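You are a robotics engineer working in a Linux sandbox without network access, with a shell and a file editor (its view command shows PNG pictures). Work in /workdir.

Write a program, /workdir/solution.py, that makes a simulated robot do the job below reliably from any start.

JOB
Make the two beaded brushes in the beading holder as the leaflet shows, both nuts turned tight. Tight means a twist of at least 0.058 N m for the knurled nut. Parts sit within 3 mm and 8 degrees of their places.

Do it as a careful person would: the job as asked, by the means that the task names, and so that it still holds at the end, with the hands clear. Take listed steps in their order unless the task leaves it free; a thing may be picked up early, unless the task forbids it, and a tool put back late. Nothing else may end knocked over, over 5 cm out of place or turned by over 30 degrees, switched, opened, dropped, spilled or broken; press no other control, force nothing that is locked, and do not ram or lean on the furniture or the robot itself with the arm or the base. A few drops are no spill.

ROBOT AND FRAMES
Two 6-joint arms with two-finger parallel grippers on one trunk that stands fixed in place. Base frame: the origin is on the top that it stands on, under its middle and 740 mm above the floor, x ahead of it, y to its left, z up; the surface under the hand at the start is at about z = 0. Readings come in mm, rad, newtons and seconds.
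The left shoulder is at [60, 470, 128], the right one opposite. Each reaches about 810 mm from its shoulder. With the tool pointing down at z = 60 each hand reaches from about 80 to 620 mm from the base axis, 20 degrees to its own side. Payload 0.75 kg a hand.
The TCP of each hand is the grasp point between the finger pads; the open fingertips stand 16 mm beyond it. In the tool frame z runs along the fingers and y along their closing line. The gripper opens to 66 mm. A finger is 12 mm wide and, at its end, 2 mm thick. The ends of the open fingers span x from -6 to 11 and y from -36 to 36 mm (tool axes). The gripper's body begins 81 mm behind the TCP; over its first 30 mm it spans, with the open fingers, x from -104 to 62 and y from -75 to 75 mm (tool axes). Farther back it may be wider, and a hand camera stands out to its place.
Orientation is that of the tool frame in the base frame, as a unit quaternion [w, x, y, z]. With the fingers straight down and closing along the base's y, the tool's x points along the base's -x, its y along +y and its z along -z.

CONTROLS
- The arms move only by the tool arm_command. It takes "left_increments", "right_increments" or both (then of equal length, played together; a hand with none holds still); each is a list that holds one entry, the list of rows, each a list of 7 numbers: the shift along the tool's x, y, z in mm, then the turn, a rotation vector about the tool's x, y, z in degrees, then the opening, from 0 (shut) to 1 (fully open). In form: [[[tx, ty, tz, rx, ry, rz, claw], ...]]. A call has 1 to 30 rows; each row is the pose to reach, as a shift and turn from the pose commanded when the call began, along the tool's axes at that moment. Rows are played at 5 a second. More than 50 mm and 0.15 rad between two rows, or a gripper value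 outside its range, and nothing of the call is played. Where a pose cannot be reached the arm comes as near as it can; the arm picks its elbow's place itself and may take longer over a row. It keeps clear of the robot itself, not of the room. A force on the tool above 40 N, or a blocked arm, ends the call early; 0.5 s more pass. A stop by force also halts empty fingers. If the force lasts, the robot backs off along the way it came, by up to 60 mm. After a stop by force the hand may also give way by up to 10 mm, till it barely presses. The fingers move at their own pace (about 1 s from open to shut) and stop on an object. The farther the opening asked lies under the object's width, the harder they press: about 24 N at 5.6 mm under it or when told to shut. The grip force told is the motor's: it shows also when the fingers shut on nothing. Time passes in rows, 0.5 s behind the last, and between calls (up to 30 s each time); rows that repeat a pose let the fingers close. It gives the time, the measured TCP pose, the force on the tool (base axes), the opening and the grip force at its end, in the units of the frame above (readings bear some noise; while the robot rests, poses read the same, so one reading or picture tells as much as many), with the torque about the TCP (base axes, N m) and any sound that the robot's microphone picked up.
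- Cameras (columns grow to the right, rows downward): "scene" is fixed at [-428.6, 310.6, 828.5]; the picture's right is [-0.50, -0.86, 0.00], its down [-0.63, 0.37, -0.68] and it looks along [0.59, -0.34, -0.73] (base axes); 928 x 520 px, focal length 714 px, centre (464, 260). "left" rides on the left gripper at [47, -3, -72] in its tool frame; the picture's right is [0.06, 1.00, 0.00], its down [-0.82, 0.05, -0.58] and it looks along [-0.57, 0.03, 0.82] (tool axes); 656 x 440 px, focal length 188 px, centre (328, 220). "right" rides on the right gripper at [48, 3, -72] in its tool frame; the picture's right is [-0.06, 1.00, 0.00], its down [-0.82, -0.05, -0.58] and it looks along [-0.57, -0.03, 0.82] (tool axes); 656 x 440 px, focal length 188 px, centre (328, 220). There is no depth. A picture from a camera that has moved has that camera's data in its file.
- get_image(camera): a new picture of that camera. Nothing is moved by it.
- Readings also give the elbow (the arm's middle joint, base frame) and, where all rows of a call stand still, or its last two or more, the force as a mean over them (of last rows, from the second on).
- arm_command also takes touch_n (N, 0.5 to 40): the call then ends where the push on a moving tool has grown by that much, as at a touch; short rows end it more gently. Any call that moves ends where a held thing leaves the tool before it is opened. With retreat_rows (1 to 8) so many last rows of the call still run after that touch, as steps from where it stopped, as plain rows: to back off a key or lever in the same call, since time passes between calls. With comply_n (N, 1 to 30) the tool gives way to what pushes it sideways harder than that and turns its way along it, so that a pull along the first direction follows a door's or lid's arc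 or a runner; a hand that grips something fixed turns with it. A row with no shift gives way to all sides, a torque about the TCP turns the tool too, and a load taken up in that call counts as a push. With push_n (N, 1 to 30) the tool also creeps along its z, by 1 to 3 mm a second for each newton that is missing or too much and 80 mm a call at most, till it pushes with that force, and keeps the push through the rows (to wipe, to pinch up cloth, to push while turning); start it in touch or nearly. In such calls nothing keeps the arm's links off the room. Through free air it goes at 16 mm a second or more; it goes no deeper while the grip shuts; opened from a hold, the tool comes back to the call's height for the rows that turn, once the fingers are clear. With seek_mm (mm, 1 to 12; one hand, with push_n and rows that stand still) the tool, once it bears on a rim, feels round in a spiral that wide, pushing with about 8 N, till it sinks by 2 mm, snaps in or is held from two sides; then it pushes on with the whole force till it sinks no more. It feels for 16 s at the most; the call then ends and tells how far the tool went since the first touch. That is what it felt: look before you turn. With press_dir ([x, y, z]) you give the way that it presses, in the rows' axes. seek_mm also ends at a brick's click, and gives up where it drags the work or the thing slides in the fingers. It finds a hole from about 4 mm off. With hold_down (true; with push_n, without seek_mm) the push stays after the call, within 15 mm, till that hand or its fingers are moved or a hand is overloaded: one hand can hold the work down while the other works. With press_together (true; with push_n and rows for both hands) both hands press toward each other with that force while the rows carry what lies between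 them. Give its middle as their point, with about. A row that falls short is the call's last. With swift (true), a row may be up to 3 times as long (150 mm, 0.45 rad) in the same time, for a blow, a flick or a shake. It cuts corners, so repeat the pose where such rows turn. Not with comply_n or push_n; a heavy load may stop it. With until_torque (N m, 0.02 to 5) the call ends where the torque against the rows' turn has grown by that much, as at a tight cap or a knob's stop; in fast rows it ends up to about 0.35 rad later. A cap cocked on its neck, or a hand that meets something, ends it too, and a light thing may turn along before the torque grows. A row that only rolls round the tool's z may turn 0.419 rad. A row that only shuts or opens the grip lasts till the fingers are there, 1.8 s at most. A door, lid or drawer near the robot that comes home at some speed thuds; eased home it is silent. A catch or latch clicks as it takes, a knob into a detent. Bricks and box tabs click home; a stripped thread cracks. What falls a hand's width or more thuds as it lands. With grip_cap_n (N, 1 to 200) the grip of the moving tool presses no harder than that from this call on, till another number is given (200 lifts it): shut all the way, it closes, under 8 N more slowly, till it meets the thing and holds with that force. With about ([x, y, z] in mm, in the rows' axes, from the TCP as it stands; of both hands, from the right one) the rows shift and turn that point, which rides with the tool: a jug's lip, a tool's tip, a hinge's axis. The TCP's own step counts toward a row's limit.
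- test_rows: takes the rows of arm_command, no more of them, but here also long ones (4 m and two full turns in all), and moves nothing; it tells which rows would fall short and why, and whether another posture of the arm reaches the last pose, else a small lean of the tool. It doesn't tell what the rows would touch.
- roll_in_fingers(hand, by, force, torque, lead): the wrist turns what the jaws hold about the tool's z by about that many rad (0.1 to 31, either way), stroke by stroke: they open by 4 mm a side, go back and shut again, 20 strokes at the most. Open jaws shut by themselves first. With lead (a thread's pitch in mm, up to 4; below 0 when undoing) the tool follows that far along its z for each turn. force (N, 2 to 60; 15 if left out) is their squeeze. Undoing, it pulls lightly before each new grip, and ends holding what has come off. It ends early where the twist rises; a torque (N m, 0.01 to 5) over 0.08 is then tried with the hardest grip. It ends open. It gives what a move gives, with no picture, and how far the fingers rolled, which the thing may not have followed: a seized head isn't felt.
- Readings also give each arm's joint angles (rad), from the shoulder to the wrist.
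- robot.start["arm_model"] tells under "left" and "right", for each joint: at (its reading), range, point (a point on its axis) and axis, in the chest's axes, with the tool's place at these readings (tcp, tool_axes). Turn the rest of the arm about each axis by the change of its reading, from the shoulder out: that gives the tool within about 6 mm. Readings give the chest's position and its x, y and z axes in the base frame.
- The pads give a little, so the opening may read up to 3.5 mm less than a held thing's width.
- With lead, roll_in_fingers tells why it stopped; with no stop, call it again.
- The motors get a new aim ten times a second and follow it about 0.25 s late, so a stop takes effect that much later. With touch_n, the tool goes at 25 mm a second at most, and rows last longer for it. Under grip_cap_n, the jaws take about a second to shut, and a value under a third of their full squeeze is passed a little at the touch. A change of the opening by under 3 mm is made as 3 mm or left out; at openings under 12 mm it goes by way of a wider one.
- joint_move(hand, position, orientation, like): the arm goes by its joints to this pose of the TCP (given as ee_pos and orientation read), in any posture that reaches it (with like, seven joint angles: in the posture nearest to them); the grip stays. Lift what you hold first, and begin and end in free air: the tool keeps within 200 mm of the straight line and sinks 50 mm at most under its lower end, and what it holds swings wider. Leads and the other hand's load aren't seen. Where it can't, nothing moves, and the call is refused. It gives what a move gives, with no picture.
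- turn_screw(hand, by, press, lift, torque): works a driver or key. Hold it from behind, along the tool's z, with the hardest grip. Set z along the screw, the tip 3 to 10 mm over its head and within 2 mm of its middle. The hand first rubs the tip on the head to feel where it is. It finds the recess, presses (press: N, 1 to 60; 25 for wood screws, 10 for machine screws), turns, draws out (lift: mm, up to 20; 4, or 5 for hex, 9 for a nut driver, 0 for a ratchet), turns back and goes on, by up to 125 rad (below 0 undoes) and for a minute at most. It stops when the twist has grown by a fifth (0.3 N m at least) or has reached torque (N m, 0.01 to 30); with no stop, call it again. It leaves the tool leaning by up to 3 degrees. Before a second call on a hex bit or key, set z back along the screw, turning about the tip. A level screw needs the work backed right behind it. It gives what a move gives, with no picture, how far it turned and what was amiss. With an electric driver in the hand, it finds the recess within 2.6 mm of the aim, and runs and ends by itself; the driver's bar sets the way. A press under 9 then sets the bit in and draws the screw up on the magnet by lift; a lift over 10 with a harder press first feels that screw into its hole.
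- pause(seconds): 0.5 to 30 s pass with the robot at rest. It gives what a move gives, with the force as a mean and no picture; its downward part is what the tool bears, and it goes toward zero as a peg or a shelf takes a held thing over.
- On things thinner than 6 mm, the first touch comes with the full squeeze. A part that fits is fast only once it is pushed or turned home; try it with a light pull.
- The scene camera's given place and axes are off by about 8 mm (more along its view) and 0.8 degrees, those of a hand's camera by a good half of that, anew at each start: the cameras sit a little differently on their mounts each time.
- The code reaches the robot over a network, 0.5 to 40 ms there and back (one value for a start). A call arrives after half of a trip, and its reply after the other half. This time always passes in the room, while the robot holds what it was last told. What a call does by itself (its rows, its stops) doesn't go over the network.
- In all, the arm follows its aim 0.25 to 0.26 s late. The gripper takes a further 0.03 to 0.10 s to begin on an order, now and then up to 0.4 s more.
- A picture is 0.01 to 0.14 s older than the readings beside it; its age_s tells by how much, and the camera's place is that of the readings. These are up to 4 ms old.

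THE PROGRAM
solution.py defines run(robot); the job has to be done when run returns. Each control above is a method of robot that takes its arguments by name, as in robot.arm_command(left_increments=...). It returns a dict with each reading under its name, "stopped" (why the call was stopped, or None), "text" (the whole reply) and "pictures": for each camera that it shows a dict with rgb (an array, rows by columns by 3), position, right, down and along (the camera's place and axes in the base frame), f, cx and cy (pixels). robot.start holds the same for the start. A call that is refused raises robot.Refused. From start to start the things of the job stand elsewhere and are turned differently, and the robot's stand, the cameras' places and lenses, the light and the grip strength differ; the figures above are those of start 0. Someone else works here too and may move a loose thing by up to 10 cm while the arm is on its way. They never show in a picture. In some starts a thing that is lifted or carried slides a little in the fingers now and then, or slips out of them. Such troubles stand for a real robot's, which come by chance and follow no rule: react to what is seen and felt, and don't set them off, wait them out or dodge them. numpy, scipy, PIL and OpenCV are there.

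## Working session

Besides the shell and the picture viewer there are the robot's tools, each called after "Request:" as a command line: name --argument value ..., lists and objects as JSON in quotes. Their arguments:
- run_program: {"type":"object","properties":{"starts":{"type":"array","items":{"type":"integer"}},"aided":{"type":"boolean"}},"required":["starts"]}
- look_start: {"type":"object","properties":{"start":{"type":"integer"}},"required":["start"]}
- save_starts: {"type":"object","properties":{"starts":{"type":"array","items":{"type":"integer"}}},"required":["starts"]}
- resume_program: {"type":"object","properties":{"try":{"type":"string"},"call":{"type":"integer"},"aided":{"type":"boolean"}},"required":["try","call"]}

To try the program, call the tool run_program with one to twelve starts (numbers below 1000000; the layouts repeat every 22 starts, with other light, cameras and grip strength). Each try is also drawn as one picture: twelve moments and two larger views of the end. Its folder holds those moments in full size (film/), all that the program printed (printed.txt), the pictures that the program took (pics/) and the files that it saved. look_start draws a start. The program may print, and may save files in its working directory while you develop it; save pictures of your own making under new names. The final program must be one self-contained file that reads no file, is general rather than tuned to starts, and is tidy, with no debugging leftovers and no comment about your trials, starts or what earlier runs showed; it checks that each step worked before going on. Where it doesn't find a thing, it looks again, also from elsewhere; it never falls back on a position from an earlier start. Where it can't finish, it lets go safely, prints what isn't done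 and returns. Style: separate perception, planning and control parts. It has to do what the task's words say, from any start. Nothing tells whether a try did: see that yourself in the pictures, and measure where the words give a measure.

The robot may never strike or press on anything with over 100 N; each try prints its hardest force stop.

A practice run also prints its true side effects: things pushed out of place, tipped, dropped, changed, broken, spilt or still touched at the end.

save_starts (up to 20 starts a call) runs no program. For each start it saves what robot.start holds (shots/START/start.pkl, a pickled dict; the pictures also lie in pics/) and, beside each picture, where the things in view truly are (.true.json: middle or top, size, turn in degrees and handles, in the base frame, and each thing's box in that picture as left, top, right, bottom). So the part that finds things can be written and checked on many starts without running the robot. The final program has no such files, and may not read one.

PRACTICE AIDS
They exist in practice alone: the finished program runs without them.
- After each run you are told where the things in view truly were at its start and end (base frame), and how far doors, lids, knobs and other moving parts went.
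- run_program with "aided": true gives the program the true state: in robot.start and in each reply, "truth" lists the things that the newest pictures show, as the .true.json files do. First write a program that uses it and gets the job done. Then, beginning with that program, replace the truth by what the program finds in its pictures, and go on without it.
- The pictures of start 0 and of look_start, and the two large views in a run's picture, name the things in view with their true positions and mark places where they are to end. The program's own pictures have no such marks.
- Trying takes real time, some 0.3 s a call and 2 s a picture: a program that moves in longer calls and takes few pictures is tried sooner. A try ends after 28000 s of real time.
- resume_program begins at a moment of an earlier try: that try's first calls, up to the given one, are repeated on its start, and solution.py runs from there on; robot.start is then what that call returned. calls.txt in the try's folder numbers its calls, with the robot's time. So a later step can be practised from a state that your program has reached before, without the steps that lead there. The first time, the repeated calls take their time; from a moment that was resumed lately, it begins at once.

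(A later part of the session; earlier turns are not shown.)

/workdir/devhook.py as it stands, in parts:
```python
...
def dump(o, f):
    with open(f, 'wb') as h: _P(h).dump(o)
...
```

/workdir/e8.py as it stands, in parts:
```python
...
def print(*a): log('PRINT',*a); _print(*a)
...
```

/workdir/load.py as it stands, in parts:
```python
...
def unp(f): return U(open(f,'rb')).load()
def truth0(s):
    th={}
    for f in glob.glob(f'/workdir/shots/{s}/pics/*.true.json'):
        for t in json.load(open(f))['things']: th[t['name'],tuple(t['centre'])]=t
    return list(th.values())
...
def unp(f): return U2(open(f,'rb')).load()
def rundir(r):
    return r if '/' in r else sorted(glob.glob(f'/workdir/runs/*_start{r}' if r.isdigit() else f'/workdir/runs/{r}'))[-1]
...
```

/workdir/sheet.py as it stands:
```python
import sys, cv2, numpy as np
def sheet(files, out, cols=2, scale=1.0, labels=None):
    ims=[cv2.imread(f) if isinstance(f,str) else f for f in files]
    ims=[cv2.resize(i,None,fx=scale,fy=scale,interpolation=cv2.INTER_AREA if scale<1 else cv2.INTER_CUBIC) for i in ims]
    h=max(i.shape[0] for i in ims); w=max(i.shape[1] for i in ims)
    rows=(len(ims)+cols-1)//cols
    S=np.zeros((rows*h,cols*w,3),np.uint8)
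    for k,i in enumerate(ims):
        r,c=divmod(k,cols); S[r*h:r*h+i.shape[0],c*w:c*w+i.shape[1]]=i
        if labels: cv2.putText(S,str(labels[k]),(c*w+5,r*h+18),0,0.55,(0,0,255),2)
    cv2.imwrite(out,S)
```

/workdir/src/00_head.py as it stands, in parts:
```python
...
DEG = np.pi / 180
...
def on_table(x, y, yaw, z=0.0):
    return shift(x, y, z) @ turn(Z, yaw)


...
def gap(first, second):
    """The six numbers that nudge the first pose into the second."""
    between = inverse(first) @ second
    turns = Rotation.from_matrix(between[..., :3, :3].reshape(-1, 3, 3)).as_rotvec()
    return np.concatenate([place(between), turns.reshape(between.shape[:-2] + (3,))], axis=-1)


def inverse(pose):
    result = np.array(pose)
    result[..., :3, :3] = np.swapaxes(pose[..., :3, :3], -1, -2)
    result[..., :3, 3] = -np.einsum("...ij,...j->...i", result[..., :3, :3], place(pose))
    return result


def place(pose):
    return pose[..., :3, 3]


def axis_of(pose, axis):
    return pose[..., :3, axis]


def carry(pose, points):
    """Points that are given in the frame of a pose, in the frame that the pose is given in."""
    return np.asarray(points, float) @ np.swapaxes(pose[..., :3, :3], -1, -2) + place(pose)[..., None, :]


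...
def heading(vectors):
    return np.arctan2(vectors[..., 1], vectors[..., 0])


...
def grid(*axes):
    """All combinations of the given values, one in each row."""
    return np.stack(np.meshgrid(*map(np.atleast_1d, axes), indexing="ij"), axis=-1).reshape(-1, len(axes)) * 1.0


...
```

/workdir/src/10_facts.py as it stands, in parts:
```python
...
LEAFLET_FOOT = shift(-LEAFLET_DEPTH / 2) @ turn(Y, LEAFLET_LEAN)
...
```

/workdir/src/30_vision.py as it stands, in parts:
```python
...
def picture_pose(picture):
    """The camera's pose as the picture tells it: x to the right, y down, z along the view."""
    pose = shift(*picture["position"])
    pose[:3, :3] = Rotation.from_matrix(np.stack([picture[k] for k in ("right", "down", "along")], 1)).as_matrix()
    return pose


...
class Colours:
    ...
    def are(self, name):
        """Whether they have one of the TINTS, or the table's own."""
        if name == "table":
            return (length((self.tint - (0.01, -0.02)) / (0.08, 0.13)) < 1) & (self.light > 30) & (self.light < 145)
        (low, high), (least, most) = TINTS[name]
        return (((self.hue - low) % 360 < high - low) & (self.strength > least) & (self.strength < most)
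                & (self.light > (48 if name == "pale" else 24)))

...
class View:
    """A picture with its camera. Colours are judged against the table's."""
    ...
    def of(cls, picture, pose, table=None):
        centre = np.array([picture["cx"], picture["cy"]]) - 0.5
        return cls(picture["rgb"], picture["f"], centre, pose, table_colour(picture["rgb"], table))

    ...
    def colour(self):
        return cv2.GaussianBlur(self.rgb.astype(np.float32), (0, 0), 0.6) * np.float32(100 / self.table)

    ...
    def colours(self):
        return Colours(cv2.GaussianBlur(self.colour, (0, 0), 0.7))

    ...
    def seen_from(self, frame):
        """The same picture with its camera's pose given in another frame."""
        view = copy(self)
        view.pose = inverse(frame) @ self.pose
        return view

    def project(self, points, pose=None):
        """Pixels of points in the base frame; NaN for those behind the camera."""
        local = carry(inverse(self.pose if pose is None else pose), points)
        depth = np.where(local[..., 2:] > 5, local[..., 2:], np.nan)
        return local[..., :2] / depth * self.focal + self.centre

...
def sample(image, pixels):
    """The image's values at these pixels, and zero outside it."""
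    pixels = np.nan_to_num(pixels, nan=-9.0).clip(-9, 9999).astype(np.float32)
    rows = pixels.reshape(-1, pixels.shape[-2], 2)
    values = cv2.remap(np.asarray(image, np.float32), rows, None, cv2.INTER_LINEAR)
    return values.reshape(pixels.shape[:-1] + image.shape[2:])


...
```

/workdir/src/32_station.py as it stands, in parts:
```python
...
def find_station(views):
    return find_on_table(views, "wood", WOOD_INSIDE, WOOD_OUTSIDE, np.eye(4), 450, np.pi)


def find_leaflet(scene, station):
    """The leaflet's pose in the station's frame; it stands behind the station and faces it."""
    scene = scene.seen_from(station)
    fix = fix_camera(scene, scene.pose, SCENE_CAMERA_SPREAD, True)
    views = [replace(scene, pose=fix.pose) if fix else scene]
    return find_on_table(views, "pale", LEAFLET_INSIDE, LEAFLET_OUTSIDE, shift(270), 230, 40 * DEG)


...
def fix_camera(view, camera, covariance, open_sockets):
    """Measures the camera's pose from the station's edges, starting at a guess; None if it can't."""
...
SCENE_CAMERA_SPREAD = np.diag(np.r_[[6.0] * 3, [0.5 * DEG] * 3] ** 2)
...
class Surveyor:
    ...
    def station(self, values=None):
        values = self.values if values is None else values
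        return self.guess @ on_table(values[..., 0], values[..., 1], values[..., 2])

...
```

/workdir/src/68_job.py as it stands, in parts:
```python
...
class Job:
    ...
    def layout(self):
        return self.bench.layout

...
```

View /workdir/runs/027_start117/film.png

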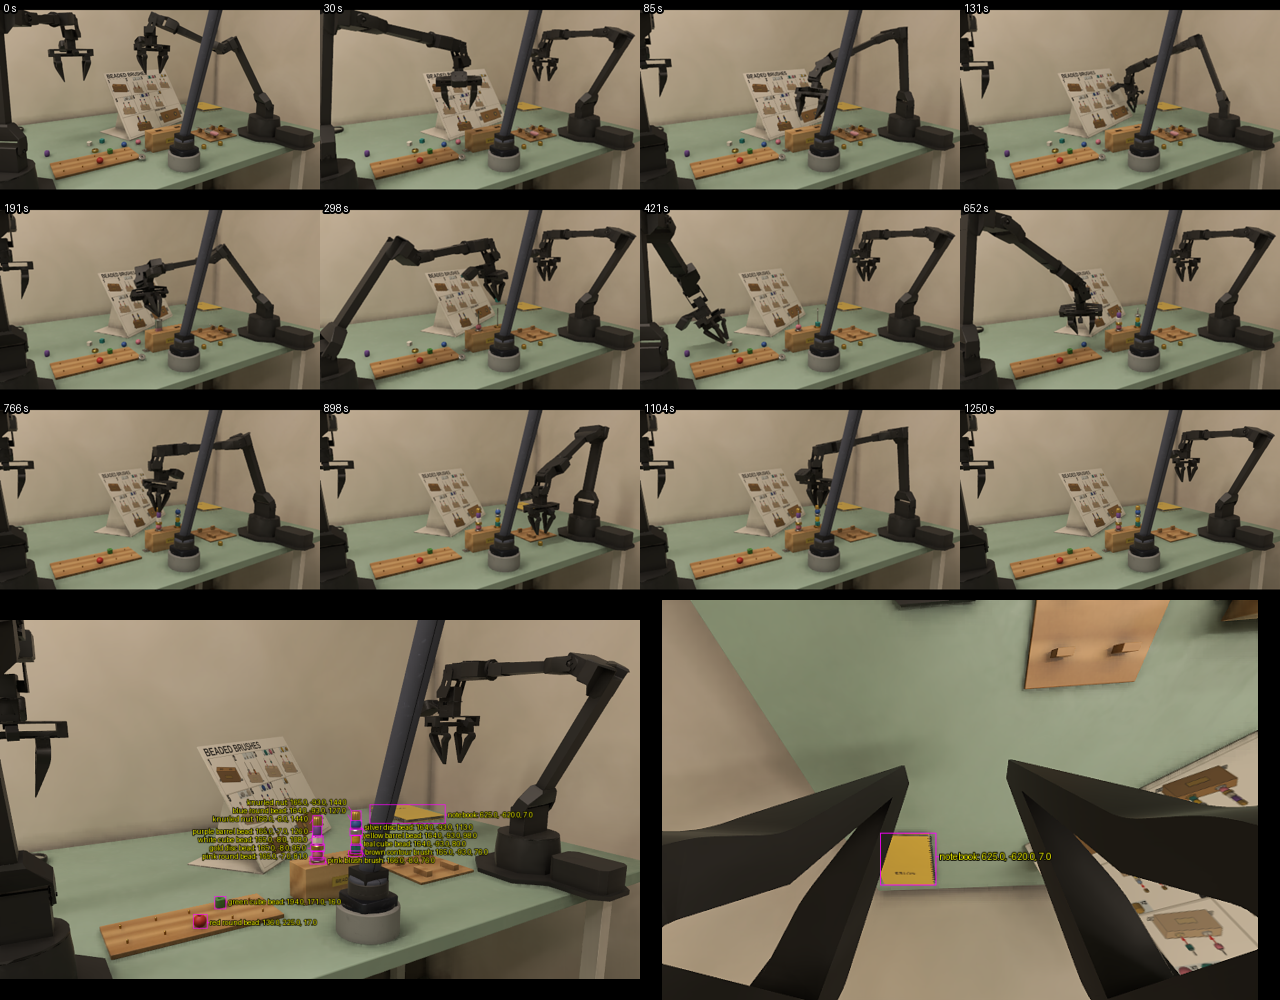

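```bash
cd /workdir && cat src/32_station.py && python - <<'E'
from load import *
for s in range(110,118):
    r=f'027_start{s}'; job,_=unp(rundir(r)+'/ck_prep.pkl'); L=job.layout.station@job.layout.leaflet
    t=[t for t in truth0(s%22) if t['name']=='leaflet']
    print(s,place(L).round(),round(heading(axis_of(L,0))/DEG),[(x['centre'],x['yaw']+90) for x in t][:1])
E
ls runs/027_start117/pics | head -5
```

```text
# ======================================================================================================
# PERCEPTION: the station, the leaflet and the cameras' true poses
# ======================================================================================================

def rim(solid, margin, z, spacing=22.0):
    """Points round a block's outline, that far outside it, at a height."""
    half = np.add(solid.half[:2], margin)
    xs, ys = (np.linspace(-h, h, int(2 * h / spacing) + 2) for h in half)
    points = np.vstack([grid(xs, (-half[Y], half[Y]), z), grid((-half[X], half[X]), ys[1:-1], z)])
    return points + place(solid.pose) * (1, 1, 0)


def top_of(solid):
    return place(solid.pose)[Z] + solid.half[Z]


WOOD_INSIDE = np.vstack([rim(solid, -margin, top_of(solid)) for solid in WOODWORK for margin in (6, 22)])
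WOOD_OUTSIDE = np.vstack([rim(solid, 10, 0) for solid in WOODWORK])
LEAFLET_INSIDE = carry(LEAFLET_FOOT, grid(0, np.linspace(-1, 1, 11) * (LEAFLET_WIDTH / 2 - 5), (6, 25, 90, 190, 285)))
LEAFLET_OUTSIDE = np.vstack([
    grid(-LEAFLET_DEPTH / 2 - np.array([6, 25]), np.linspace(-1, 1, 11) * LEAFLET_WIDTH / 2, 0),
    grid(-LEAFLET_DEPTH / 2 + np.array([0, 20, 40]), np.array([-1, 1]) * (LEAFLET_WIDTH / 2 + 6), 0)])


def evidence(view, material):
    """Images that speak for a thing of this material, and for the free table beside it."""
    thing, table = (view.colours.are(name).astype(np.float32) for name in (material, "table"))
    return thing - table, table - 0.5 * thing


def find_on_table(views, material, inside, outside, around, reach, swing):
    """The pose of a large thing on the table, from points that lie on it and beside it. The search
    spans +-reach and +-swing about a pose. Also gives the pictures' support for it, from -1 to 1."""
    images = [evidence(view, material) for view in views]
    cell, yaw_step = 20.0, 8 * DEG

    def support(points, side):
        points = carry(around, points)
        return sum(sample(image[side], view.project(points)) for view, image in zip(views, images))

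    def marks(trials):
        poses = on_table(*trials.T)
        return support(carry(poses, inside), 0).mean(axis=-1) + support(carry(poses, outside), 1).mean(axis=-1)

    cells = np.arange(-45, 46) * cell
    plane = grid(cells, cells, 0).reshape(len(cells), len(cells), 3)
    layers = [(support(plane + z * UP, side) / len(points), points[points[:, Z] == z])
              for side, points in enumerate((inside, outside)) for z in np.unique(points[:, Z])]
    rough = []
    for yaw in np.arange(-swing, swing + 1e-6, yaw_step):
        total = sum(np.roll(layer, (-round(x / cell), -round(y / cell)), axis=(0, 1))
                    for layer, points in layers for x, y, _ in carry(turn(Z, yaw), points))
        total[length(plane) > reach] = -np.inf
        rough.append((total.max(), *plane.reshape(-1, 3)[np.argmax(total), :2], yaw))
    fine = []
    for _, *best in sorted(rough)[-4:]:
        for size in (0.6, 0.3, 0.15, 0.07):
            trials = best + grid(*[np.arange(-2, 3)] * 3) * (cell, cell, yaw_step) * size
            scores = marks(trials)
            best = trials[scores > scores.max() - 1e-3].mean(axis=0)
        fine.append((scores.max(), *best))
    score, *best = max(fine)
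    return around @ on_table(*best), score / (2 * len(views))


def find_station(views):
    return find_on_table(views, "wood", WOOD_INSIDE, WOOD_OUTSIDE, np.eye(4), 450, np.pi)


def find_leaflet(scene, station):
    """The leaflet's pose in the station's frame; it stands behind the station and faces it."""
    scene = scene.seen_from(station)
    fix = fix_camera(scene, scene.pose, SCENE_CAMERA_SPREAD, True)
    views = [replace(scene, pose=fix.pose) if fix else scene]
    return find_on_table(views, "pale", LEAFLET_INSIDE, LEAFLET_OUTSIDE, shift(270), 230, 40 * DEG)


def floor_under(station, spot):
    """The height of the table or the woodwork at a place."""
    local = carry(inverse(station), [spot])[0]
    return max([0.0] + [top_of(solid) for solid in WOODWORK if np.all(np.abs(local - place(solid.pose))[:2] < solid.half[:2])])


def station_edges():
    """Points on the woodwork's edges and the sockets' rims: places, directions, the normals of the
    two faces that meet there, and whether each is on a socket."""
    rows, axes = [], np.eye(3)

    def add(middle, along, half, first, second, is_socket, spacing):
        for t in np.linspace(-1, 1, int(2 * half / spacing)) * (half - 3):
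            rows.append((middle + t * along, along, first, second, is_socket))

    for solid, k, u, v in itertools.product(WOODWORK, (X, Y, Z), (-1, 1), (-1, 1)):
        i, j = (k + 1) % 3, (k + 2) % 3
        middle = place(solid.pose) + axes[i] * u * solid.half[i] + axes[j] * v * solid.half[j]
        add(middle, axes[k], solid.half[k], axes[i] * u, axes[j] * v, False, 6 if solid is HOLDER else 10)
    for y, k, u in itertools.product(SOCKET_Y.values(), (X, Y), (-1, 1)):
        middle = (0, y, HOLDER_TOP) + axes[1 - k] * u * SOCKET_SIZE[1 - k] / 2
        add(middle, axes[k], SOCKET_SIZE[k] / 2, UP, -axes[1 - k] * u, True, 4)
    return [np.array(column) for column in zip(*rows)]


STATION_EDGES = station_edges()


def match_station(view, camera, reach, open_sockets):
    """Edge points of the station with the pixels and normals at which the picture shows them.
    The camera's pose is given in the station's frame."""
    points, along, first, second, is_socket = STATION_EDGES
    facing = [np.sum((place(camera) - points) * normal, axis=1) > 0 for normal in (first, second)]
    pixels = view.project(points, camera)
    seen = np.where(is_socket, facing[0] & open_sockets, facing[0] != facing[1]) & view.shows(pixels, 5)
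    if not seen.any():
        return points[seen], pixels[seen], pixels[seen]
    points, pixels, is_socket = points[seen], pixels[seen], is_socket[seen, None]
    outward = second[seen] + np.where(is_socket, 0, first[seen])
    normals = unit(view.project(points + 0.1 * along[seen], camera) - pixels)[:, ::-1] * (-1, 1)
    normals *= np.sign(np.sum((view.project(points + 0.1 * outward, camera) - pixels) * normals, axis=1))[:, None]
    offsets, (inner, before, after, outer) = profiles(view, pixels, normals, reach)
    drop, red_inside, red_outside = before - after, chroma(inner)[..., 0], chroma(outer)[..., 0]
    into_socket = (red_outside > 0.15) & (outer.sum(axis=-1) < 0.75 * inner.sum(axis=-1))
    onto_table = (red_outside < 0.13) & (outer.mean(axis=-1) > 32)
    found = best_edges(offsets, np.where(is_socket, drop.mean(axis=-1), drop[..., 0] - drop[..., 1]),
                       (red_inside > 0.2) & np.where(is_socket, into_socket, onto_table), 3.0)
    good = np.isfinite(found)
    return points[good], (pixels + found[:, None] * normals)[good], normals[good]


def rough_camera(view, camera, covariance):
    """The nudge, among those likely, that lays the woodwork best over the wood in the picture."""
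    images = [cv2.GaussianBlur(image, (0, 0), 1.5) for image in evidence(view, "wood")]
    random, mean, spread = np.random.default_rng(0), np.zeros(6), covariance
    for _ in range(7):
        trials = random.multivariate_normal(mean, spread, 500)
        marks = sum(sample(image, view.project(points, camera @ nudge(trials))).sum(axis=-1)
                    for image, points in zip(images, (WOOD_INSIDE, WOOD_OUTSIDE)))
        marks -= 0.5 * np.sum(trials @ np.linalg.inv(covariance) * trials, axis=1)
        best = trials[np.argsort(marks)[-40:]]
        mean, spread = best.mean(axis=0), 1.5 * np.cov(best.T) + 1e-3 * covariance
    return mean


@dataclass
class Fix:
    """A hand camera's pose in the station's frame, measured in one picture."""
    pose: np.ndarray
    covariance: np.ndarray


def fix_camera(view, camera, covariance, open_sockets):
    """Measures the camera's pose from the station's edges, starting at a guess; None if it can't."""
    rough = np.trace(covariance[3:, 3:]) > (0.8 * DEG) ** 2
    values, prior = rough_camera(view, camera, covariance) if rough else np.zeros(6), np.linalg.inv(covariance)
    for reach in (9, 6, 4, 2.5, 2) if rough else (5, 3, 2):
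        points, pixels, normals = match_station(view, camera @ nudge(values), reach, open_sockets)
        if len(points) < 25:
            return None
        values, errors, (information, pull) = robust_fit(
            lambda v: np.sum((view.project(points, camera @ nudge(v)) - pixels) * normals, axis=-1),
            values, prior, 0.25 * reach)
    if np.mean(np.abs(errors) < 0.8) < 0.7:
        return None
    spread = np.linalg.inv(information + 0.01 * prior)
    return Fix(camera @ nudge(spread @ (pull + 0.01 * prior @ values)), spread)


SCENE_CAMERA_SPREAD = np.diag(np.r_[[6.0] * 3, [0.5 * DEG] * 3] ** 2)
CAMERA_JITTER = np.diag(np.r_[[0.3] * 3, [0.08 * DEG] * 3] ** 2)


class Surveyor:
    """Finds the station's pose and the arms' calibrations together, from fixes of the hand cameras."""
    STATION_SPREAD = np.array([20.0, 20.0, 2.5 * DEG])

    def __init__(self, station, calibrations):
        self.guess, self.calibrations, self.fixes = station, calibrations, []
        self.spread = np.concatenate([self.STATION_SPREAD] + [Calibration.SPREAD] * len(calibrations))
        self.values, self.covariance = np.zeros(len(self.spread)), np.diag(self.spread ** 2)

    def station(self, values=None):
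        values = self.values if values is None else values
        return self.guess @ on_table(values[..., 0], values[..., 1], values[..., 2])

    def share(self, hand):
        first = 3 + len(Calibration.SPREAD) * list(self.calibrations).index(hand)
        return slice(first, first + len(Calibration.SPREAD))

    def camera(self, hand, joints_read, values):
        """A camera's pose in the station's frame."""
        own = values[..., self.share(hand)]
        return inverse(self.station(values)) @ self.calibrations[hand].camera(joints_read, own)

    def expect(self, hand, joints_read):
        """Where the camera should be, and how surely."""
        pose = self.camera(hand, joints_read, self.values)
        _, jacobian = slopes(lambda v: gap(pose, self.camera(hand, joints_read, v)), self.values)
        return pose, jacobian @ self.covariance @ jacobian.T + CAMERA_JITTER

    def add(self, hand, joints_read, fix):
        self.fixes.append((hand, joints_read, fix))
        for _ in range(3):
            information, pull = np.diag(self.spread ** -2), -self.values / self.spread ** 2
            for hand, joints_read, fix in self.fixes:
                error, jacobian = slopes(lambda v: gap(fix.pose, self.camera(hand, joints_read, v)), self.values)
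                weight = np.linalg.inv(fix.covariance + CAMERA_JITTER)
                if self.count(hand) > 3 and fix is not self.fixes[-1][2]:
                    weight /= 1 + error @ weight @ error / 40
                information += jacobian.T @ weight @ jacobian
                pull -= jacobian.T @ weight @ error
            self.covariance = np.linalg.inv(information)
            self.values = self.values + self.covariance @ pull
        for hand, calibration in self.calibrations.items():
            calibration.adopt(self.values[self.share(hand)])

    def count(self, hand):
        return sum(entry[0] == hand for entry in self.fixes)
110 [ 406. -129.    0.] 13 [([402.0, -133.0, 133.0], 13.0)]
111 [455.  67.   0.] 7 [([459.0, 71.0, 133.0], 7.0)]
112 [467.  35.   0.] -14 [([468.0, 42.0, 133.0], -13.0)]
113 [452. -89.   0.] 11 [([451.0, -92.0, 133.0], 11.0)]
114 [450.  58.   0.] 9 [([447.0, 58.0, 133.0], 10.0)]
115 [ 425. -178.    0.] -6 [([422.0, -174.0, 133.0], -6.0)]
116 [431.  48.   0.] 2 []
117 [522.  90.   0.] -52 [([450.0, -111.0, 133.0], 20.0)]
000_left.json
000_left.png
000_right.json
000_right.png
000_scene.json
```

```bash
cd /workdir && ls runs/027_start117/pics | grep scene; cat > t53.py <<'E'
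from load import *
def scene(d):
    f=sorted(glob.glob(d+'/pics/*scene.png'))[-1]; j=json.load(open(f[:-3]+'json')); j['rgb']=cv2.imread(f)[:,:,::-1].copy(); return View.of(j,picture_pose(j))
if __name__=='__main__':
    v=scene(rundir(sys.argv[1])); im=v.rgb[:,:,::-1].copy(); m2=im.copy()
    m2[v.colours.are('pale')]=(255,0,0); m2[v.colours.are('table')]=(0,200,0); m2[v.colours.are('wood')]=(0,120,255)
    for u in [(430,150),(600,60),(200,60),(420,250),(500,180)]: print(u,v.colour[u[1],u[0]],v.colours.hue[u[1],u[0]].round(),v.colours.strength[u[1],u[0]].round(2))
    print(v.table); sheet([im,m2],'v/a.png',1)
E
python t53.py 027_start117
```

```text
000_scene.json
000_scene.png
001_scene.json
001_scene.png
(430, 150) [120.96 101.08 102.03] 3.0 0.17
(600, 60) [55.11 49.58 65.24] 68.0 0.25
(200, 60) [18.16 13.85 10.83] -36.0 0.21
(420, 250) [65.21 53.86 52.46] 14.0 0.14
(500, 180) [116.33  96.01  97.06] 4.0 0.18
[139. 141. 109.]
```

View /workdir/v/a.png

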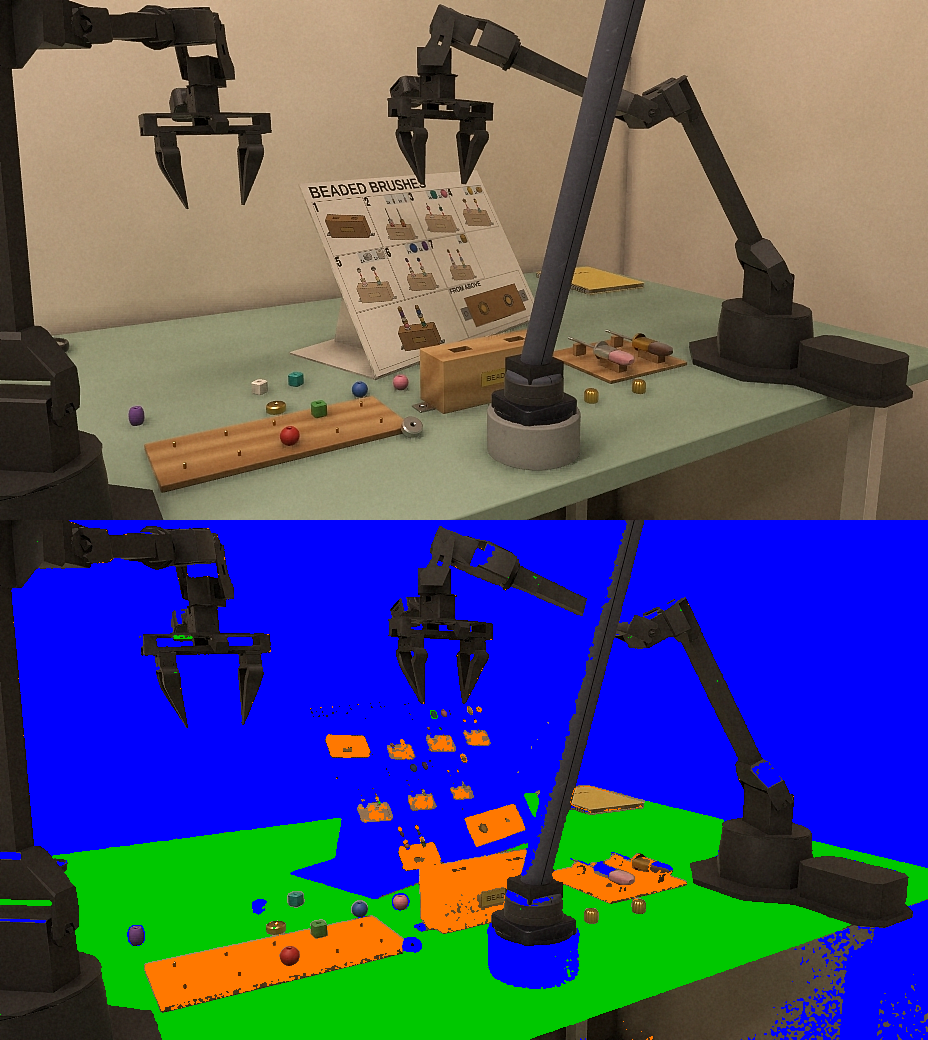

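Request:
save_starts --starts '[220,221,222,223,224,225,226,227,228,229,230,231,232,233,234,235,236,237,238,239]'

```text
shots/220: start.pkl, pics/000_scene.true.json, pics/000_right.true.json, pics/000_left.true.json
shots/221: start.pkl, pics/000_scene.true.json, pics/000_right.true.json, pics/000_left.true.json
shots/222: start.pkl, pics/000_scene.true.json, pics/000_right.true.json, pics/000_left.true.json
shots/223: start.pkl, pics/000_scene.true.json, pics/000_right.true.json, pics/000_left.true.json
shots/224: start.pkl, pics/000_scene.true.json, pics/000_right.true.json, pics/000_left.true.json
shots/225: start.pkl, pics/000_scene.true.json, pics/000_right.true.json, pics/000_left.true.json
shots/226: start.pkl, pics/000_scene.true.json, pics/000_right.true.json, pics/000_left.true.json
shots/227: start.pkl, pics/000_scene.true.json, pics/000_right.true.json, pics/000_left.true.json
shots/228: start.pkl, pics/000_scene.true.json, pics/000_right.true.json, pics/000_left.true.json
shots/229: start.pkl, pics/000_scene.true.json, pics/000_right.true.json, pics/000_left.true.json
shots/230: start.pkl, pics/000_scene.true.json, pics/000_right.true.json, pics/000_left.true.json
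shots/231: start.pkl, pics/000_scene.true.json, pics/000_right.true.json, pics/000_left.true.json
shots/232: start.pkl, pics/000_scene.true.json, pics/000_right.true.json, pics/000_left.true.json
shots/233: start.pkl, pics/000_scene.true.json, pics/000_right.true.json, pics/000_left.true.json
shots/234: start.pkl, pics/000_scene.true.json, pics/000_right.true.json, pics/000_left.true.json
shots/235: start.pkl, pics/000_scene.true.json, pics/000_right.true.json, pics/000_left.true.json
shots/236: start.pkl, pics/000_scene.true.json, pics/000_right.true.json, pics/000_left.true.json
shots/237: start.pkl, pics/000_scene.true.json, pics/000_right.true.json, pics/000_left.true.json
shots/238: start.pkl, pics/000_scene.true.json, pics/000_right.true.json, pics/000_left.true.json
shots/239: start.pkl, pics/000_scene.true.json, pics/000_right.true.json, pics/000_left.true.json
```

Request:
save_starts --starts '[240,241,242,243,244,245,246,247,248,249,250,251,252,253,254,255,256,257,258,259]'

```text
shots/240: start.pkl, pics/000_scene.true.json, pics/000_right.true.json, pics/000_left.true.json
shots/241: start.pkl, pics/000_scene.true.json, pics/000_right.true.json, pics/000_left.true.json
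shots/242: start.pkl, pics/000_scene.true.json, pics/000_right.true.json, pics/000_left.true.json
shots/243: start.pkl, pics/000_scene.true.json, pics/000_right.true.json, pics/000_left.true.json
shots/244: start.pkl, pics/000_scene.true.json, pics/000_right.true.json, pics/000_left.true.json
shots/245: start.pkl, pics/000_scene.true.json, pics/000_right.true.json, pics/000_left.true.json
shots/246: start.pkl, pics/000_scene.true.json, pics/000_right.true.json, pics/000_left.true.json
shots/247: start.pkl, pics/000_scene.true.json, pics/000_right.true.json, pics/000_left.true.json
shots/248: start.pkl, pics/000_scene.true.json, pics/000_right.true.json, pics/000_left.true.json
shots/249: start.pkl, pics/000_scene.true.json, pics/000_right.true.json, pics/000_left.true.json
shots/250: start.pkl, pics/000_scene.true.json, pics/000_right.true.json, pics/000_left.true.json
shots/251: start.pkl, pics/000_scene.true.json, pics/000_right.true.json, pics/000_left.true.json
shots/252: start.pkl, pics/000_scene.true.json, pics/000_right.true.json, pics/000_left.true.json
shots/253: start.pkl, pics/000_scene.true.json, pics/000_right.true.json, pics/000_left.true.json
shots/254: start.pkl, pics/000_scene.true.json, pics/000_right.true.json, pics/000_left.true.json
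shots/255: start.pkl, pics/000_scene.true.json, pics/000_right.true.json, pics/000_left.true.json
shots/256: start.pkl, pics/000_scene.true.json, pics/000_right.true.json, pics/000_left.true.json
shots/257: start.pkl, pics/000_scene.true.json, pics/000_right.true.json, pics/000_left.true.json
shots/258: start.pkl, pics/000_scene.true.json, pics/000_right.true.json, pics/000_left.true.json
shots/259: start.pkl, pics/000_scene.true.json, pics/000_right.true.json, pics/000_left.true.json
```

Request:
save_starts --starts '[260,261,262,263,264,265,266,267,268,269,270,271,272,273,274,275,276,277,278,279]'

```text
shots/260: start.pkl, pics/000_scene.true.json, pics/000_right.true.json, pics/000_left.true.json
shots/261: start.pkl, pics/000_scene.true.json, pics/000_right.true.json, pics/000_left.true.json
shots/262: start.pkl, pics/000_scene.true.json, pics/000_right.true.json, pics/000_left.true.json
shots/263: start.pkl, pics/000_scene.true.json, pics/000_right.true.json, pics/000_left.true.json
shots/264: start.pkl, pics/000_scene.true.json, pics/000_right.true.json, pics/000_left.true.json
shots/265: start.pkl, pics/000_scene.true.json, pics/000_right.true.json, pics/000_left.true.json
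shots/266: start.pkl, pics/000_scene.true.json, pics/000_right.true.json, pics/000_left.true.json
shots/267: start.pkl, pics/000_scene.true.json, pics/000_right.true.json, pics/000_left.true.json
shots/268: start.pkl, pics/000_scene.true.json, pics/000_right.true.json, pics/000_left.true.json
shots/269: start.pkl, pics/000_scene.true.json, pics/000_right.true.json, pics/000_left.true.json
shots/270: start.pkl, pics/000_scene.true.json, pics/000_right.true.json, pics/000_left.true.json
shots/271: start.pkl, pics/000_scene.true.json, pics/000_right.true.json, pics/000_left.true.json
shots/272: start.pkl, pics/000_scene.true.json, pics/000_right.true.json, pics/000_left.true.json
shots/273: start.pkl, pics/000_scene.true.json, pics/000_right.true.json, pics/000_left.true.json
shots/274: start.pkl, pics/000_scene.true.json, pics/000_right.true.json, pics/000_left.true.json
shots/275: start.pkl, pics/000_scene.true.json, pics/000_right.true.json, pics/000_left.true.json
shots/276: start.pkl, pics/000_scene.true.json, pics/000_right.true.json, pics/000_left.true.json
shots/277: start.pkl, pics/000_scene.true.json, pics/000_right.true.json, pics/000_left.true.json
shots/278: start.pkl, pics/000_scene.true.json, pics/000_right.true.json, pics/000_left.true.json
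shots/279: start.pkl, pics/000_scene.true.json, pics/000_right.true.json, pics/000_left.true.json
```

Request:
save_starts --starts '[280,281,282,283,284,285,110,111,112,113,114,115,116,117]'

```text
shots/280: start.pkl, pics/000_scene.true.json, pics/000_right.true.json, pics/000_left.true.json
shots/281: start.pkl, pics/000_scene.true.json, pics/000_right.true.json, pics/000_left.true.json
shots/282: start.pkl, pics/000_scene.true.json, pics/000_right.true.json, pics/000_left.true.json
shots/283: start.pkl, pics/000_scene.true.json, pics/000_right.true.json, pics/000_left.true.json
shots/284: start.pkl, pics/000_scene.true.json, pics/000_right.true.json, pics/000_left.true.json
shots/285: start.pkl, pics/000_scene.true.json, pics/000_right.true.json, pics/000_left.true.json
shots/110: start.pkl, pics/000_scene.true.json, pics/000_right.true.json, pics/000_left.true.json
shots/111: start.pkl, pics/000_scene.true.json, pics/000_right.true.json, pics/000_left.true.json
shots/112: start.pkl, pics/000_scene.true.json, pics/000_right.true.json, pics/000_left.true.json
shots/113: start.pkl, pics/000_scene.true.json, pics/000_right.true.json, pics/000_left.true.json
shots/114: start.pkl, pics/000_scene.true.json, pics/000_right.true.json, pics/000_left.true.json
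shots/115: start.pkl, pics/000_scene.true.json, pics/000_right.true.json, pics/000_left.true.json
shots/116: start.pkl, pics/000_scene.true.json, pics/000_right.true.json, pics/000_left.true.json
shots/117: start.pkl, pics/000_scene.true.json, pics/000_right.true.json, pics/000_left.true.json
```

```bash
cd /workdir && cp -r src old/src_ctx7 && cat > t54.py <<'E'
from load import *
import os,time
def shot(s):
    p=pickle.load(open(f'shots/{s}/start.pkl','rb'))['pictures']['scene']; return View.of(p,picture_pose(p))
def true_leaflet(s):
    for q in [s]+[int(x) for x in os.listdir('shots') if int(x)%22==s%22]:
        t=[t for t in truth0(q) if t['name']=='leaflet']
        if t: return on_table(*t[0]['centre'][:2],(t[0]['yaw']+90)*DEG)
S=sorted(map(int,os.listdir('shots')))
if __name__=='__main__':
    out={}
    for s in S:
        v=shot(s); st,sup=find_station([v]); L,ls=find_leaflet(v,st); T=true_leaflet(s); out[s]=st
        print(s,s%22,place(st)[:2].round(),round(heading(axis_of(st,0))/DEG),round(sup,2),'leaflet',round(ls,2),None if T is None else ((gap(T,st@L)*[1,1,1,1,1,57.3])[[0,1,5]].round(), (gap(st,T)*[1,1,1,1,1,57.3])[[0,1,5]].round()),flush=True)
    pickle.dump(out,open('v/stations.pkl','wb'))
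E
time python t54.py > v/t54.txt; sed 's/array//g' v/t54.txt | sort -k2,2n -s | awk '{printf "%s | ", $0; if (NR%2==0) print ""}' | tr -s ' ' | cut -c1-200
```

```text
0 0 [147. -30.] 0 0.74 leaflet 0.84 (([-7., 25., -1.]), ([ 254., -103., 13.])) | 22 0 [178. -61.] 1 0.78 leaflet 0.83 (([18., -8., -0.]), ([223., -75., 12.])) | 
44 0 [159. -43.] 0 0.78 leaflet 0.84 (([-4., 12., -0.]), ([244., -89., 13.])) | 110 0 [162. -71.] 0 0.9 leaflet 0.82 (([-10., -18., -1.]), ([240., -60., 13.])) | 
220 0 [169. -75.] 0 0.77 leaflet 0.85 (([ 0., -23., -1.]), ([233., -56., 13.])) | 242 0 [136. -63.] 0 0.91 leaflet 0.81 (([-29., -4., 0.]), ([266., -69., 13.])) | 
264 0 [177. -48.] 0 0.62 leaflet 0.82 (([13., -2., 0.]), ([226., -84., 13.])) | 1 1 [154. 69.] -1 0.79 leaflet 0.91 (([-8., 19., -1.]), ([305., 6., 8.])) | 
23 1 [171. 53.] 0 0.78 leaflet 0.9 (([ 7., 3., -1.]), ([288., 20., 7.])) | 45 1 [150. 66.] -1 0.84 leaflet 0.89 (([-10., 15., -1.]), ([309., 9., 8.])) | 
111 1 [142. 32.] 0 0.66 leaflet 0.93 (([-26., -20., -0.]), ([316., 41., 7.])) | 221 1 [157. 76.] -1 0.85 leaflet 0.91 (([-2., 22., -1.]), ([302., 0., 8.])) | 
243 1 [174. 52.] 0 0.84 leaflet 0.89 (([13., 3., -1.]), ([285., 19., 7.])) | 265 1 [188. 66.] 0 0.8 leaflet 0.9 (([24., 15., -1.]), ([271., 7., 7.])) | 
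2 2 [161. 40.] -1 0.82 leaflet 0.75 (([ 0., -12., -2.]), ([307., 8., -12.])) | 24 2 [157. 67.] 0 0.8 leaflet 0.9 (([-12., 19., -1.]), ([311., -25., -13.])) | 
112 2 [163. 70.] 0 0.76 leaflet 0.9 (([-4., 19., -1.]), ([305., -29., -13.])) | 222 2 [174. 36.] -1 0.84 leaflet 0.89 (([ 16., -15., -2.]), ([294., 11., -12.])) | 
244 2 [155. 43.] 0 0.71 leaflet 0.9 (([ -5., -13., -2.]), ([313., 1., -13.])) | 266 2 [177. 42.] 0 0.8 leaflet 0.72 (([ 13., -25., 0.]), ([291., -2., -13.])) | 
3 3 [144. -56.] -1 0.81 leaflet 0.89 (([-20., -7., -2.]), ([308., -29., 12.])) | 25 3 [151. -52.] 0 0.84 leaflet 0.77 (([-14., 0., -1.]), ([300., -39., 11.])) | 
113 3 [162. -57.] 0 0.88 leaflet 0.89 (([-3., -5., -1.]), ([289., -34., 11.])) | 223 3 [149. -38.] -1 0.9 leaflet 0.81 (([-15., 13., -2.]), ([303., -48., 12.])) | 
245 3 [159. -36.] -1 0.71 leaflet 0.72 (([ 72., 195., -64.]), ([292., -54., 12.])) | 267 3 [192. -62.] -1 0.91 leaflet 0.89 (([ 27., -19., -1.]), ([259., -26., 12.])) | 
4 4 [163. -61.] -1 0.91 leaflet 0.8 (([ -4., -15., -1.]), ([282., 123., 11.])) | 114 4 [159. -57.] 0 0.89 leaflet 0.88 (([-6., -7., -1.]), ([288., 116., 10.])) | 
224 4 [160. -51.] 0 0.86 leaflet 0.88 (([-6., 1., -1.]), ([288., 107., 10.])) | 246 4 [151. -63.] -1 0.9 leaflet 0.89 (([-15., -17., -1.]), ([293., 127., 11.])) | 
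268 4 [165. -47.] -1 0.9 leaflet 0.89 (([ 5., -4., -2.]), ([280., 111., 11.])) | 5 5 [160. -46.] 0 0.74 leaflet 0.71 (([-6., -3., -0.]), ([ 262., -127., -6.])) | 
115 5 [159. -49.] 0 0.9 leaflet 0.79 (([-8., 1., 0.]), ([ 263., -123., -6.])) | 225 5 [158. -49.] 0 0.81 leaflet 0.69 (([-9., 1., 0.]), ([ 265., -123., -6.])) | 
247 5 [158. -71.] -1 0.9 leaflet 0.73 (([ -2., -24., -0.]), ([266., -99., -5.])) | 269 5 [161. -67.] 0 0.88 leaflet 0.79 (([ -4., -17., 0.]), ([ 262., -105., -6.])) | 
6 6 [171. -63.] 0 0.69 leaflet 0.78 (([ 9., 51., -2.]), ([263., 108., 2.])) | 116 6 [143. -66.] -1 0.78 leaflet 0.9 (([-22., -16., -1.]), ([289., 114., 3.])) | 
226 6 [166. -30.] 0 0.9 leaflet 0.82 (([ 1., 18., 0.]), ([268., 73., 2.])) | 248 6 [163. -68.] 0 0.69 leaflet 0.82 (([ -4., -16., 0.]), ([272., 109., 2.])) | 
270 6 [159. -47.] 0 0.9 leaflet 0.9 (([-3., 8., -1.]), ([275., 89., 2.])) | 7 7 [166. -43.] 0 0.9 leaflet 0.78 (([ 1., 10., -1.]), ([284., -66., 20.])) | 
117 7 [146. -53.] -1 0.6 leaflet 0.65 (([112., 165., -75.]), ([305., -54., 21.])) | 227 7 [166. -52.] 0 0.84 leaflet 0.69 (([ 1., -2., -2.]), ([284., -57., 20.])) | 
249 7 [159. -42.] 0 0.75 leaflet 0.83 (([-6., 21., -0.]), ([292., -67., 20.])) | 271 7 [170. -67.] -1 0.71 leaflet 0.85 (([ -5., -15., -1.]), ([281., -37., 21.])) | 
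8 8 [171. -59.] 0 0.88 leaflet 0.77 (([ 6., -5., -0.]), ([281., -87., -5.])) | 228 8 [161. -32.] 0 0.8 leaflet 0.8 (([-3., 24., -0.]), ([ 291., -114., -5.])) | 
250 8 [160. -60.] 1 0.87 leaflet 0.82 (([-5., -1., 1.]), ([290., -92., -6.])) | 272 8 [170. -37.] 0 0.89 leaflet 0.78 (([ 4., 19., 0.]), ([ 282., -112., -5.])) | 
9 9 [177. -47.] 0 0.89 leaflet 0.72 (([15., 4., -0.]), ([260., -85., 3.])) | 229 9 [151. -49.] 0 0.89 leaflet 0.79 (([-16., -0., -0.]), ([286., -82., 3.])) | 
251 9 [164. -60.] 0 0.85 leaflet 0.81 (([ 0., -10., -0.]), ([272., -74., 3.])) | 273 9 [168. -45.] 1 0.89 leaflet 0.77 (([3., 9., 1.]), ([267., -92., 2.])) | 
10 10 [185. -56.] 0 0.83 leaflet 0.78 (([21., 0., 0.]), ([254., -81., -0.])) | 230 10 [165. -53.] 0 0.89 leaflet 0.75 (([-1., -2., -1.]), ([275., -80., 0.])) | 
252 10 [155. -54.] 0 0.88 leaflet 0.75 (([-4., -3., -0.]), ([284., -82., -0.])) | 274 10 [176. -63.] 0 0.86 leaflet 0.73 (([ 9., -13., -0.]), ([263., -71., 0.])) | 
11 11 [174. -58.] 0 0.91 leaflet 0.73 (([ 9., -4., -1.]), ([288., 9., -2.])) | 231 11 [172. -35.] 0 0.72 leaflet 0.78 (([ 6., -14., -1.]), ([290., -14., -2.])) | 
253 11 [148. -43.] 0 0.88 leaflet 0.76 (([-18., 30., -1.]), ([314., -6., -2.])) | 275 11 [172. -37.] 0 0.89 leaflet 0.8 (([ 5., 15., -1.]), ([290., -11., -2.])) | 
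12 12 [163. -36.] 0 0.75 leaflet 0.91 (([ 0., 18., -1.]), ([275., 102., 7.])) | 232 12 [169. -50.] 0 0.75 leaflet 0.92 (([ 1., 10., 0.]), ([270., 113., 7.])) | 
254 12 [147. -51.] 0 0.9 leaflet 0.89 (([-15., 3., -1.]), ([291., 116., 7.])) | 276 12 [182. -64.] 0 0.75 leaflet 0.91 (([14., -9., 0.]), ([258., 126., 7.])) | 
13 13 [149. 52.] -1 0.69 leaflet 0.91 (([-19., 9., -2.]), ([ 269., -104., 17.])) | 233 13 [197. 37.] 0 0.64 leaflet 0.89 (([ 35., -15., -0.]), ([218., -96., 16.])) | 
255 13 [169. 38.] 0 0.65 leaflet 0.88 (([ 6., -2., -0.]), ([247., -97., 16.])) | 277 13 [185. 35.] 0 0.7 leaflet 0.9 (([ 13., -15., -1.]), ([232., -91., 16.])) | 
14 14 [127. -51.] -180 0.82 leaflet 0.74 None | 234 14 [130. -30.] -179 0.8 leaflet 0.81 None | 
256 14 [135. -49.] -180 0.8 leaflet 0.8 None | 278 14 [150. -50.] 179 0.79 leaflet 0.8 None | 
15 15 [158. -61.] 0 0.84 leaflet 0.8 (([-6., -5., 0.]), ([292., -48., -9.])) | 235 15 [141. -49.] 0 0.74 leaflet 0.82 (([-24., -6., -1.]), ([309., -57., -9.])) | 
257 15 [178. -60.] 0 0.83 leaflet 0.77 (([13., 13., 0.]), ([271., -50., -9.])) | 279 15 [177. -51.] 0 0.89 leaflet 0.74 (([10., 3., 0.]), ([273., -59., -9.])) | 
16 16 [156. -42.] -1 0.86 leaflet 0.89 (([-8., 14., -2.]), ([328., 37., 3.])) | 236 16 [170. -55.] 0 0.77 leaflet 0.8 (([ 7., -32., -1.]), ([314., 45., 2.])) | 
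258 16 [158. -50.] 1 0.78 leaflet 0.83 (([-9., 7., -0.]), ([327., 38., 1.])) | 280 16 [186. -63.] 0 0.71 leaflet 0.85 (([ 21., -40., -1.]), ([298., 53., 2.])) | 
17 17 [171. 3.] 0 0.71 leaflet 0.85 (([4., 7., 0.]), ([298., -78., -7.])) | 237 17 [157. 18.] 0 0.86 leaflet 0.89 (([-11., 15., -0.]), ([313., -89., -7.])) | 
259 17 [156. 6.] 0 0.69 leaflet 0.82 (([-6., 42., -2.]), ([315., -77., -7.])) | 281 17 [155. 3.] 0 0.7 leaflet 0.91 (([-7., -1., -2.]), ([315., -75., -7.])) | 
18 18 [168. 60.] -1 0.83 leaflet 0.89 (([ 5., 8., -1.]), ([ 292., -112., 9.])) | 238 18 [164. 54.] -1 0.82 leaflet 0.9 (([-1., 4., -2.]), ([ 295., -105., 9.])) | 
260 18 [167. 44.] 0 0.66 leaflet 0.72 (([ 8., -134., 3.]), ([ 290., -102., 8.])) | 282 18 [160. 64.] -1 0.83 leaflet 0.89 (([-5., 12., -2.]), ([ 300., -115., 9.])) | 
19 19 [178. 51.] 1 0.82 leaflet 0.89 (([17., 4., 1.]), ([ 236., -115., 1.])) | 239 19 [161. 45.] 0 0.8 leaflet 0.88 (([ -2., -10., 0.]), ([ 255., -105., 2.])) | 
261 19 [161. 51.] 0 0.8 leaflet 0.88 (([-2., -1., -1.]), ([ 255., -111., 2.])) | 283 19 [166. 43.] 0 0.82 leaflet 0.79 (([ 4., -4., -1.]), ([ 250., -105., 2.])) | 
20 20 [177. -58.] 0 0.88 leaflet 0.82 (([ 10., -10., -1.]), ([312., 16., 8.])) | 240 20 [174. -68.] 0 0.88 leaflet 0.76 (([ 6., -14., 0.]), ([315., 22., 8.])) | 
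262 20 [153. -60.] 0 0.88 leaflet 0.8 (([-14., -3., 0.]), ([336., 13., 8.])) | 284 20 [168. -36.] 0 0.79 leaflet 0.91 (([ 3., 20., 1.]), ([321., -12., 8.])) | 
21 21 [119. -34.] 0 0.74 leaflet 0.84 (([ 0., 14., -0.]), ([314., 8., -11.])) | 241 21 [120. -34.] 0 0.86 leaflet 0.77 (([ 3., 15., -1.]), ([313., 10., -11.])) | 
263 21 [116. -53.] 0 0.85 leaflet 0.75 (([ 1., -1., -0.]), ([317., 27., -11.])) | 285 21 [112. -47.] 0 0.7 leaflet 0.83 (([-3., 1., -1.]), ([321., 24., -11.])) | 
real	0m40.316s
user	0m38.254s
sys	0m1.742s
```

```bash
cd /workdir && cat > t55.py <<'E'
from t54 import *
ST=pickle.load(open('v/stations.pkl','rb'))
TRUE_ST={17:(165,0),21:(115,-50),**{k:(165,50) for k in (1,2,13,18,19)}}
def fixed(s):
    v=shot(s).seen_from(ST[s]); f=fix_camera(v,v.pose,SCENE_CAMERA_SPREAD,True)
    return (replace(v,pose=f.pose) if f else v),f is not None
def rel(s):
    T=true_leaflet(s); return None if T is None else inverse(on_table(*TRUE_ST.get(s%22,(165,-50)),0))@T
if __name__=='__main__':
    ims=[]
    for s in (1,2,4,117,5,21,260,14):
        v,ok=fixed(s); L=rel(s)
        if L is None: L=find_leaflet(shot(s),ST[s])[0]
        ys,zs=np.arange(240,-240,-1.),np.arange(325,-30,-1.)
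        P=carry(L@LEAFLET_FOOT,grid(0,ys,zs)).reshape(len(ys),len(zs),3).transpose(1,0,2)
        im=np.uint8(sample(v.rgb,v.project(P))[:,:,::-1].clip(0,255)).copy(); cv2.rectangle(im,(30,325-295),(450,325),(0,0,255),1); cv2.putText(im,f'{s} {ok}',(5,20),0,.6,(255,0,0),2); ims.append(im)
    sheet(ims,'v/a.png',3)
    print([s for s in S if not fixed(s)[1]])
E
python t55.py
```

```text
[]
```

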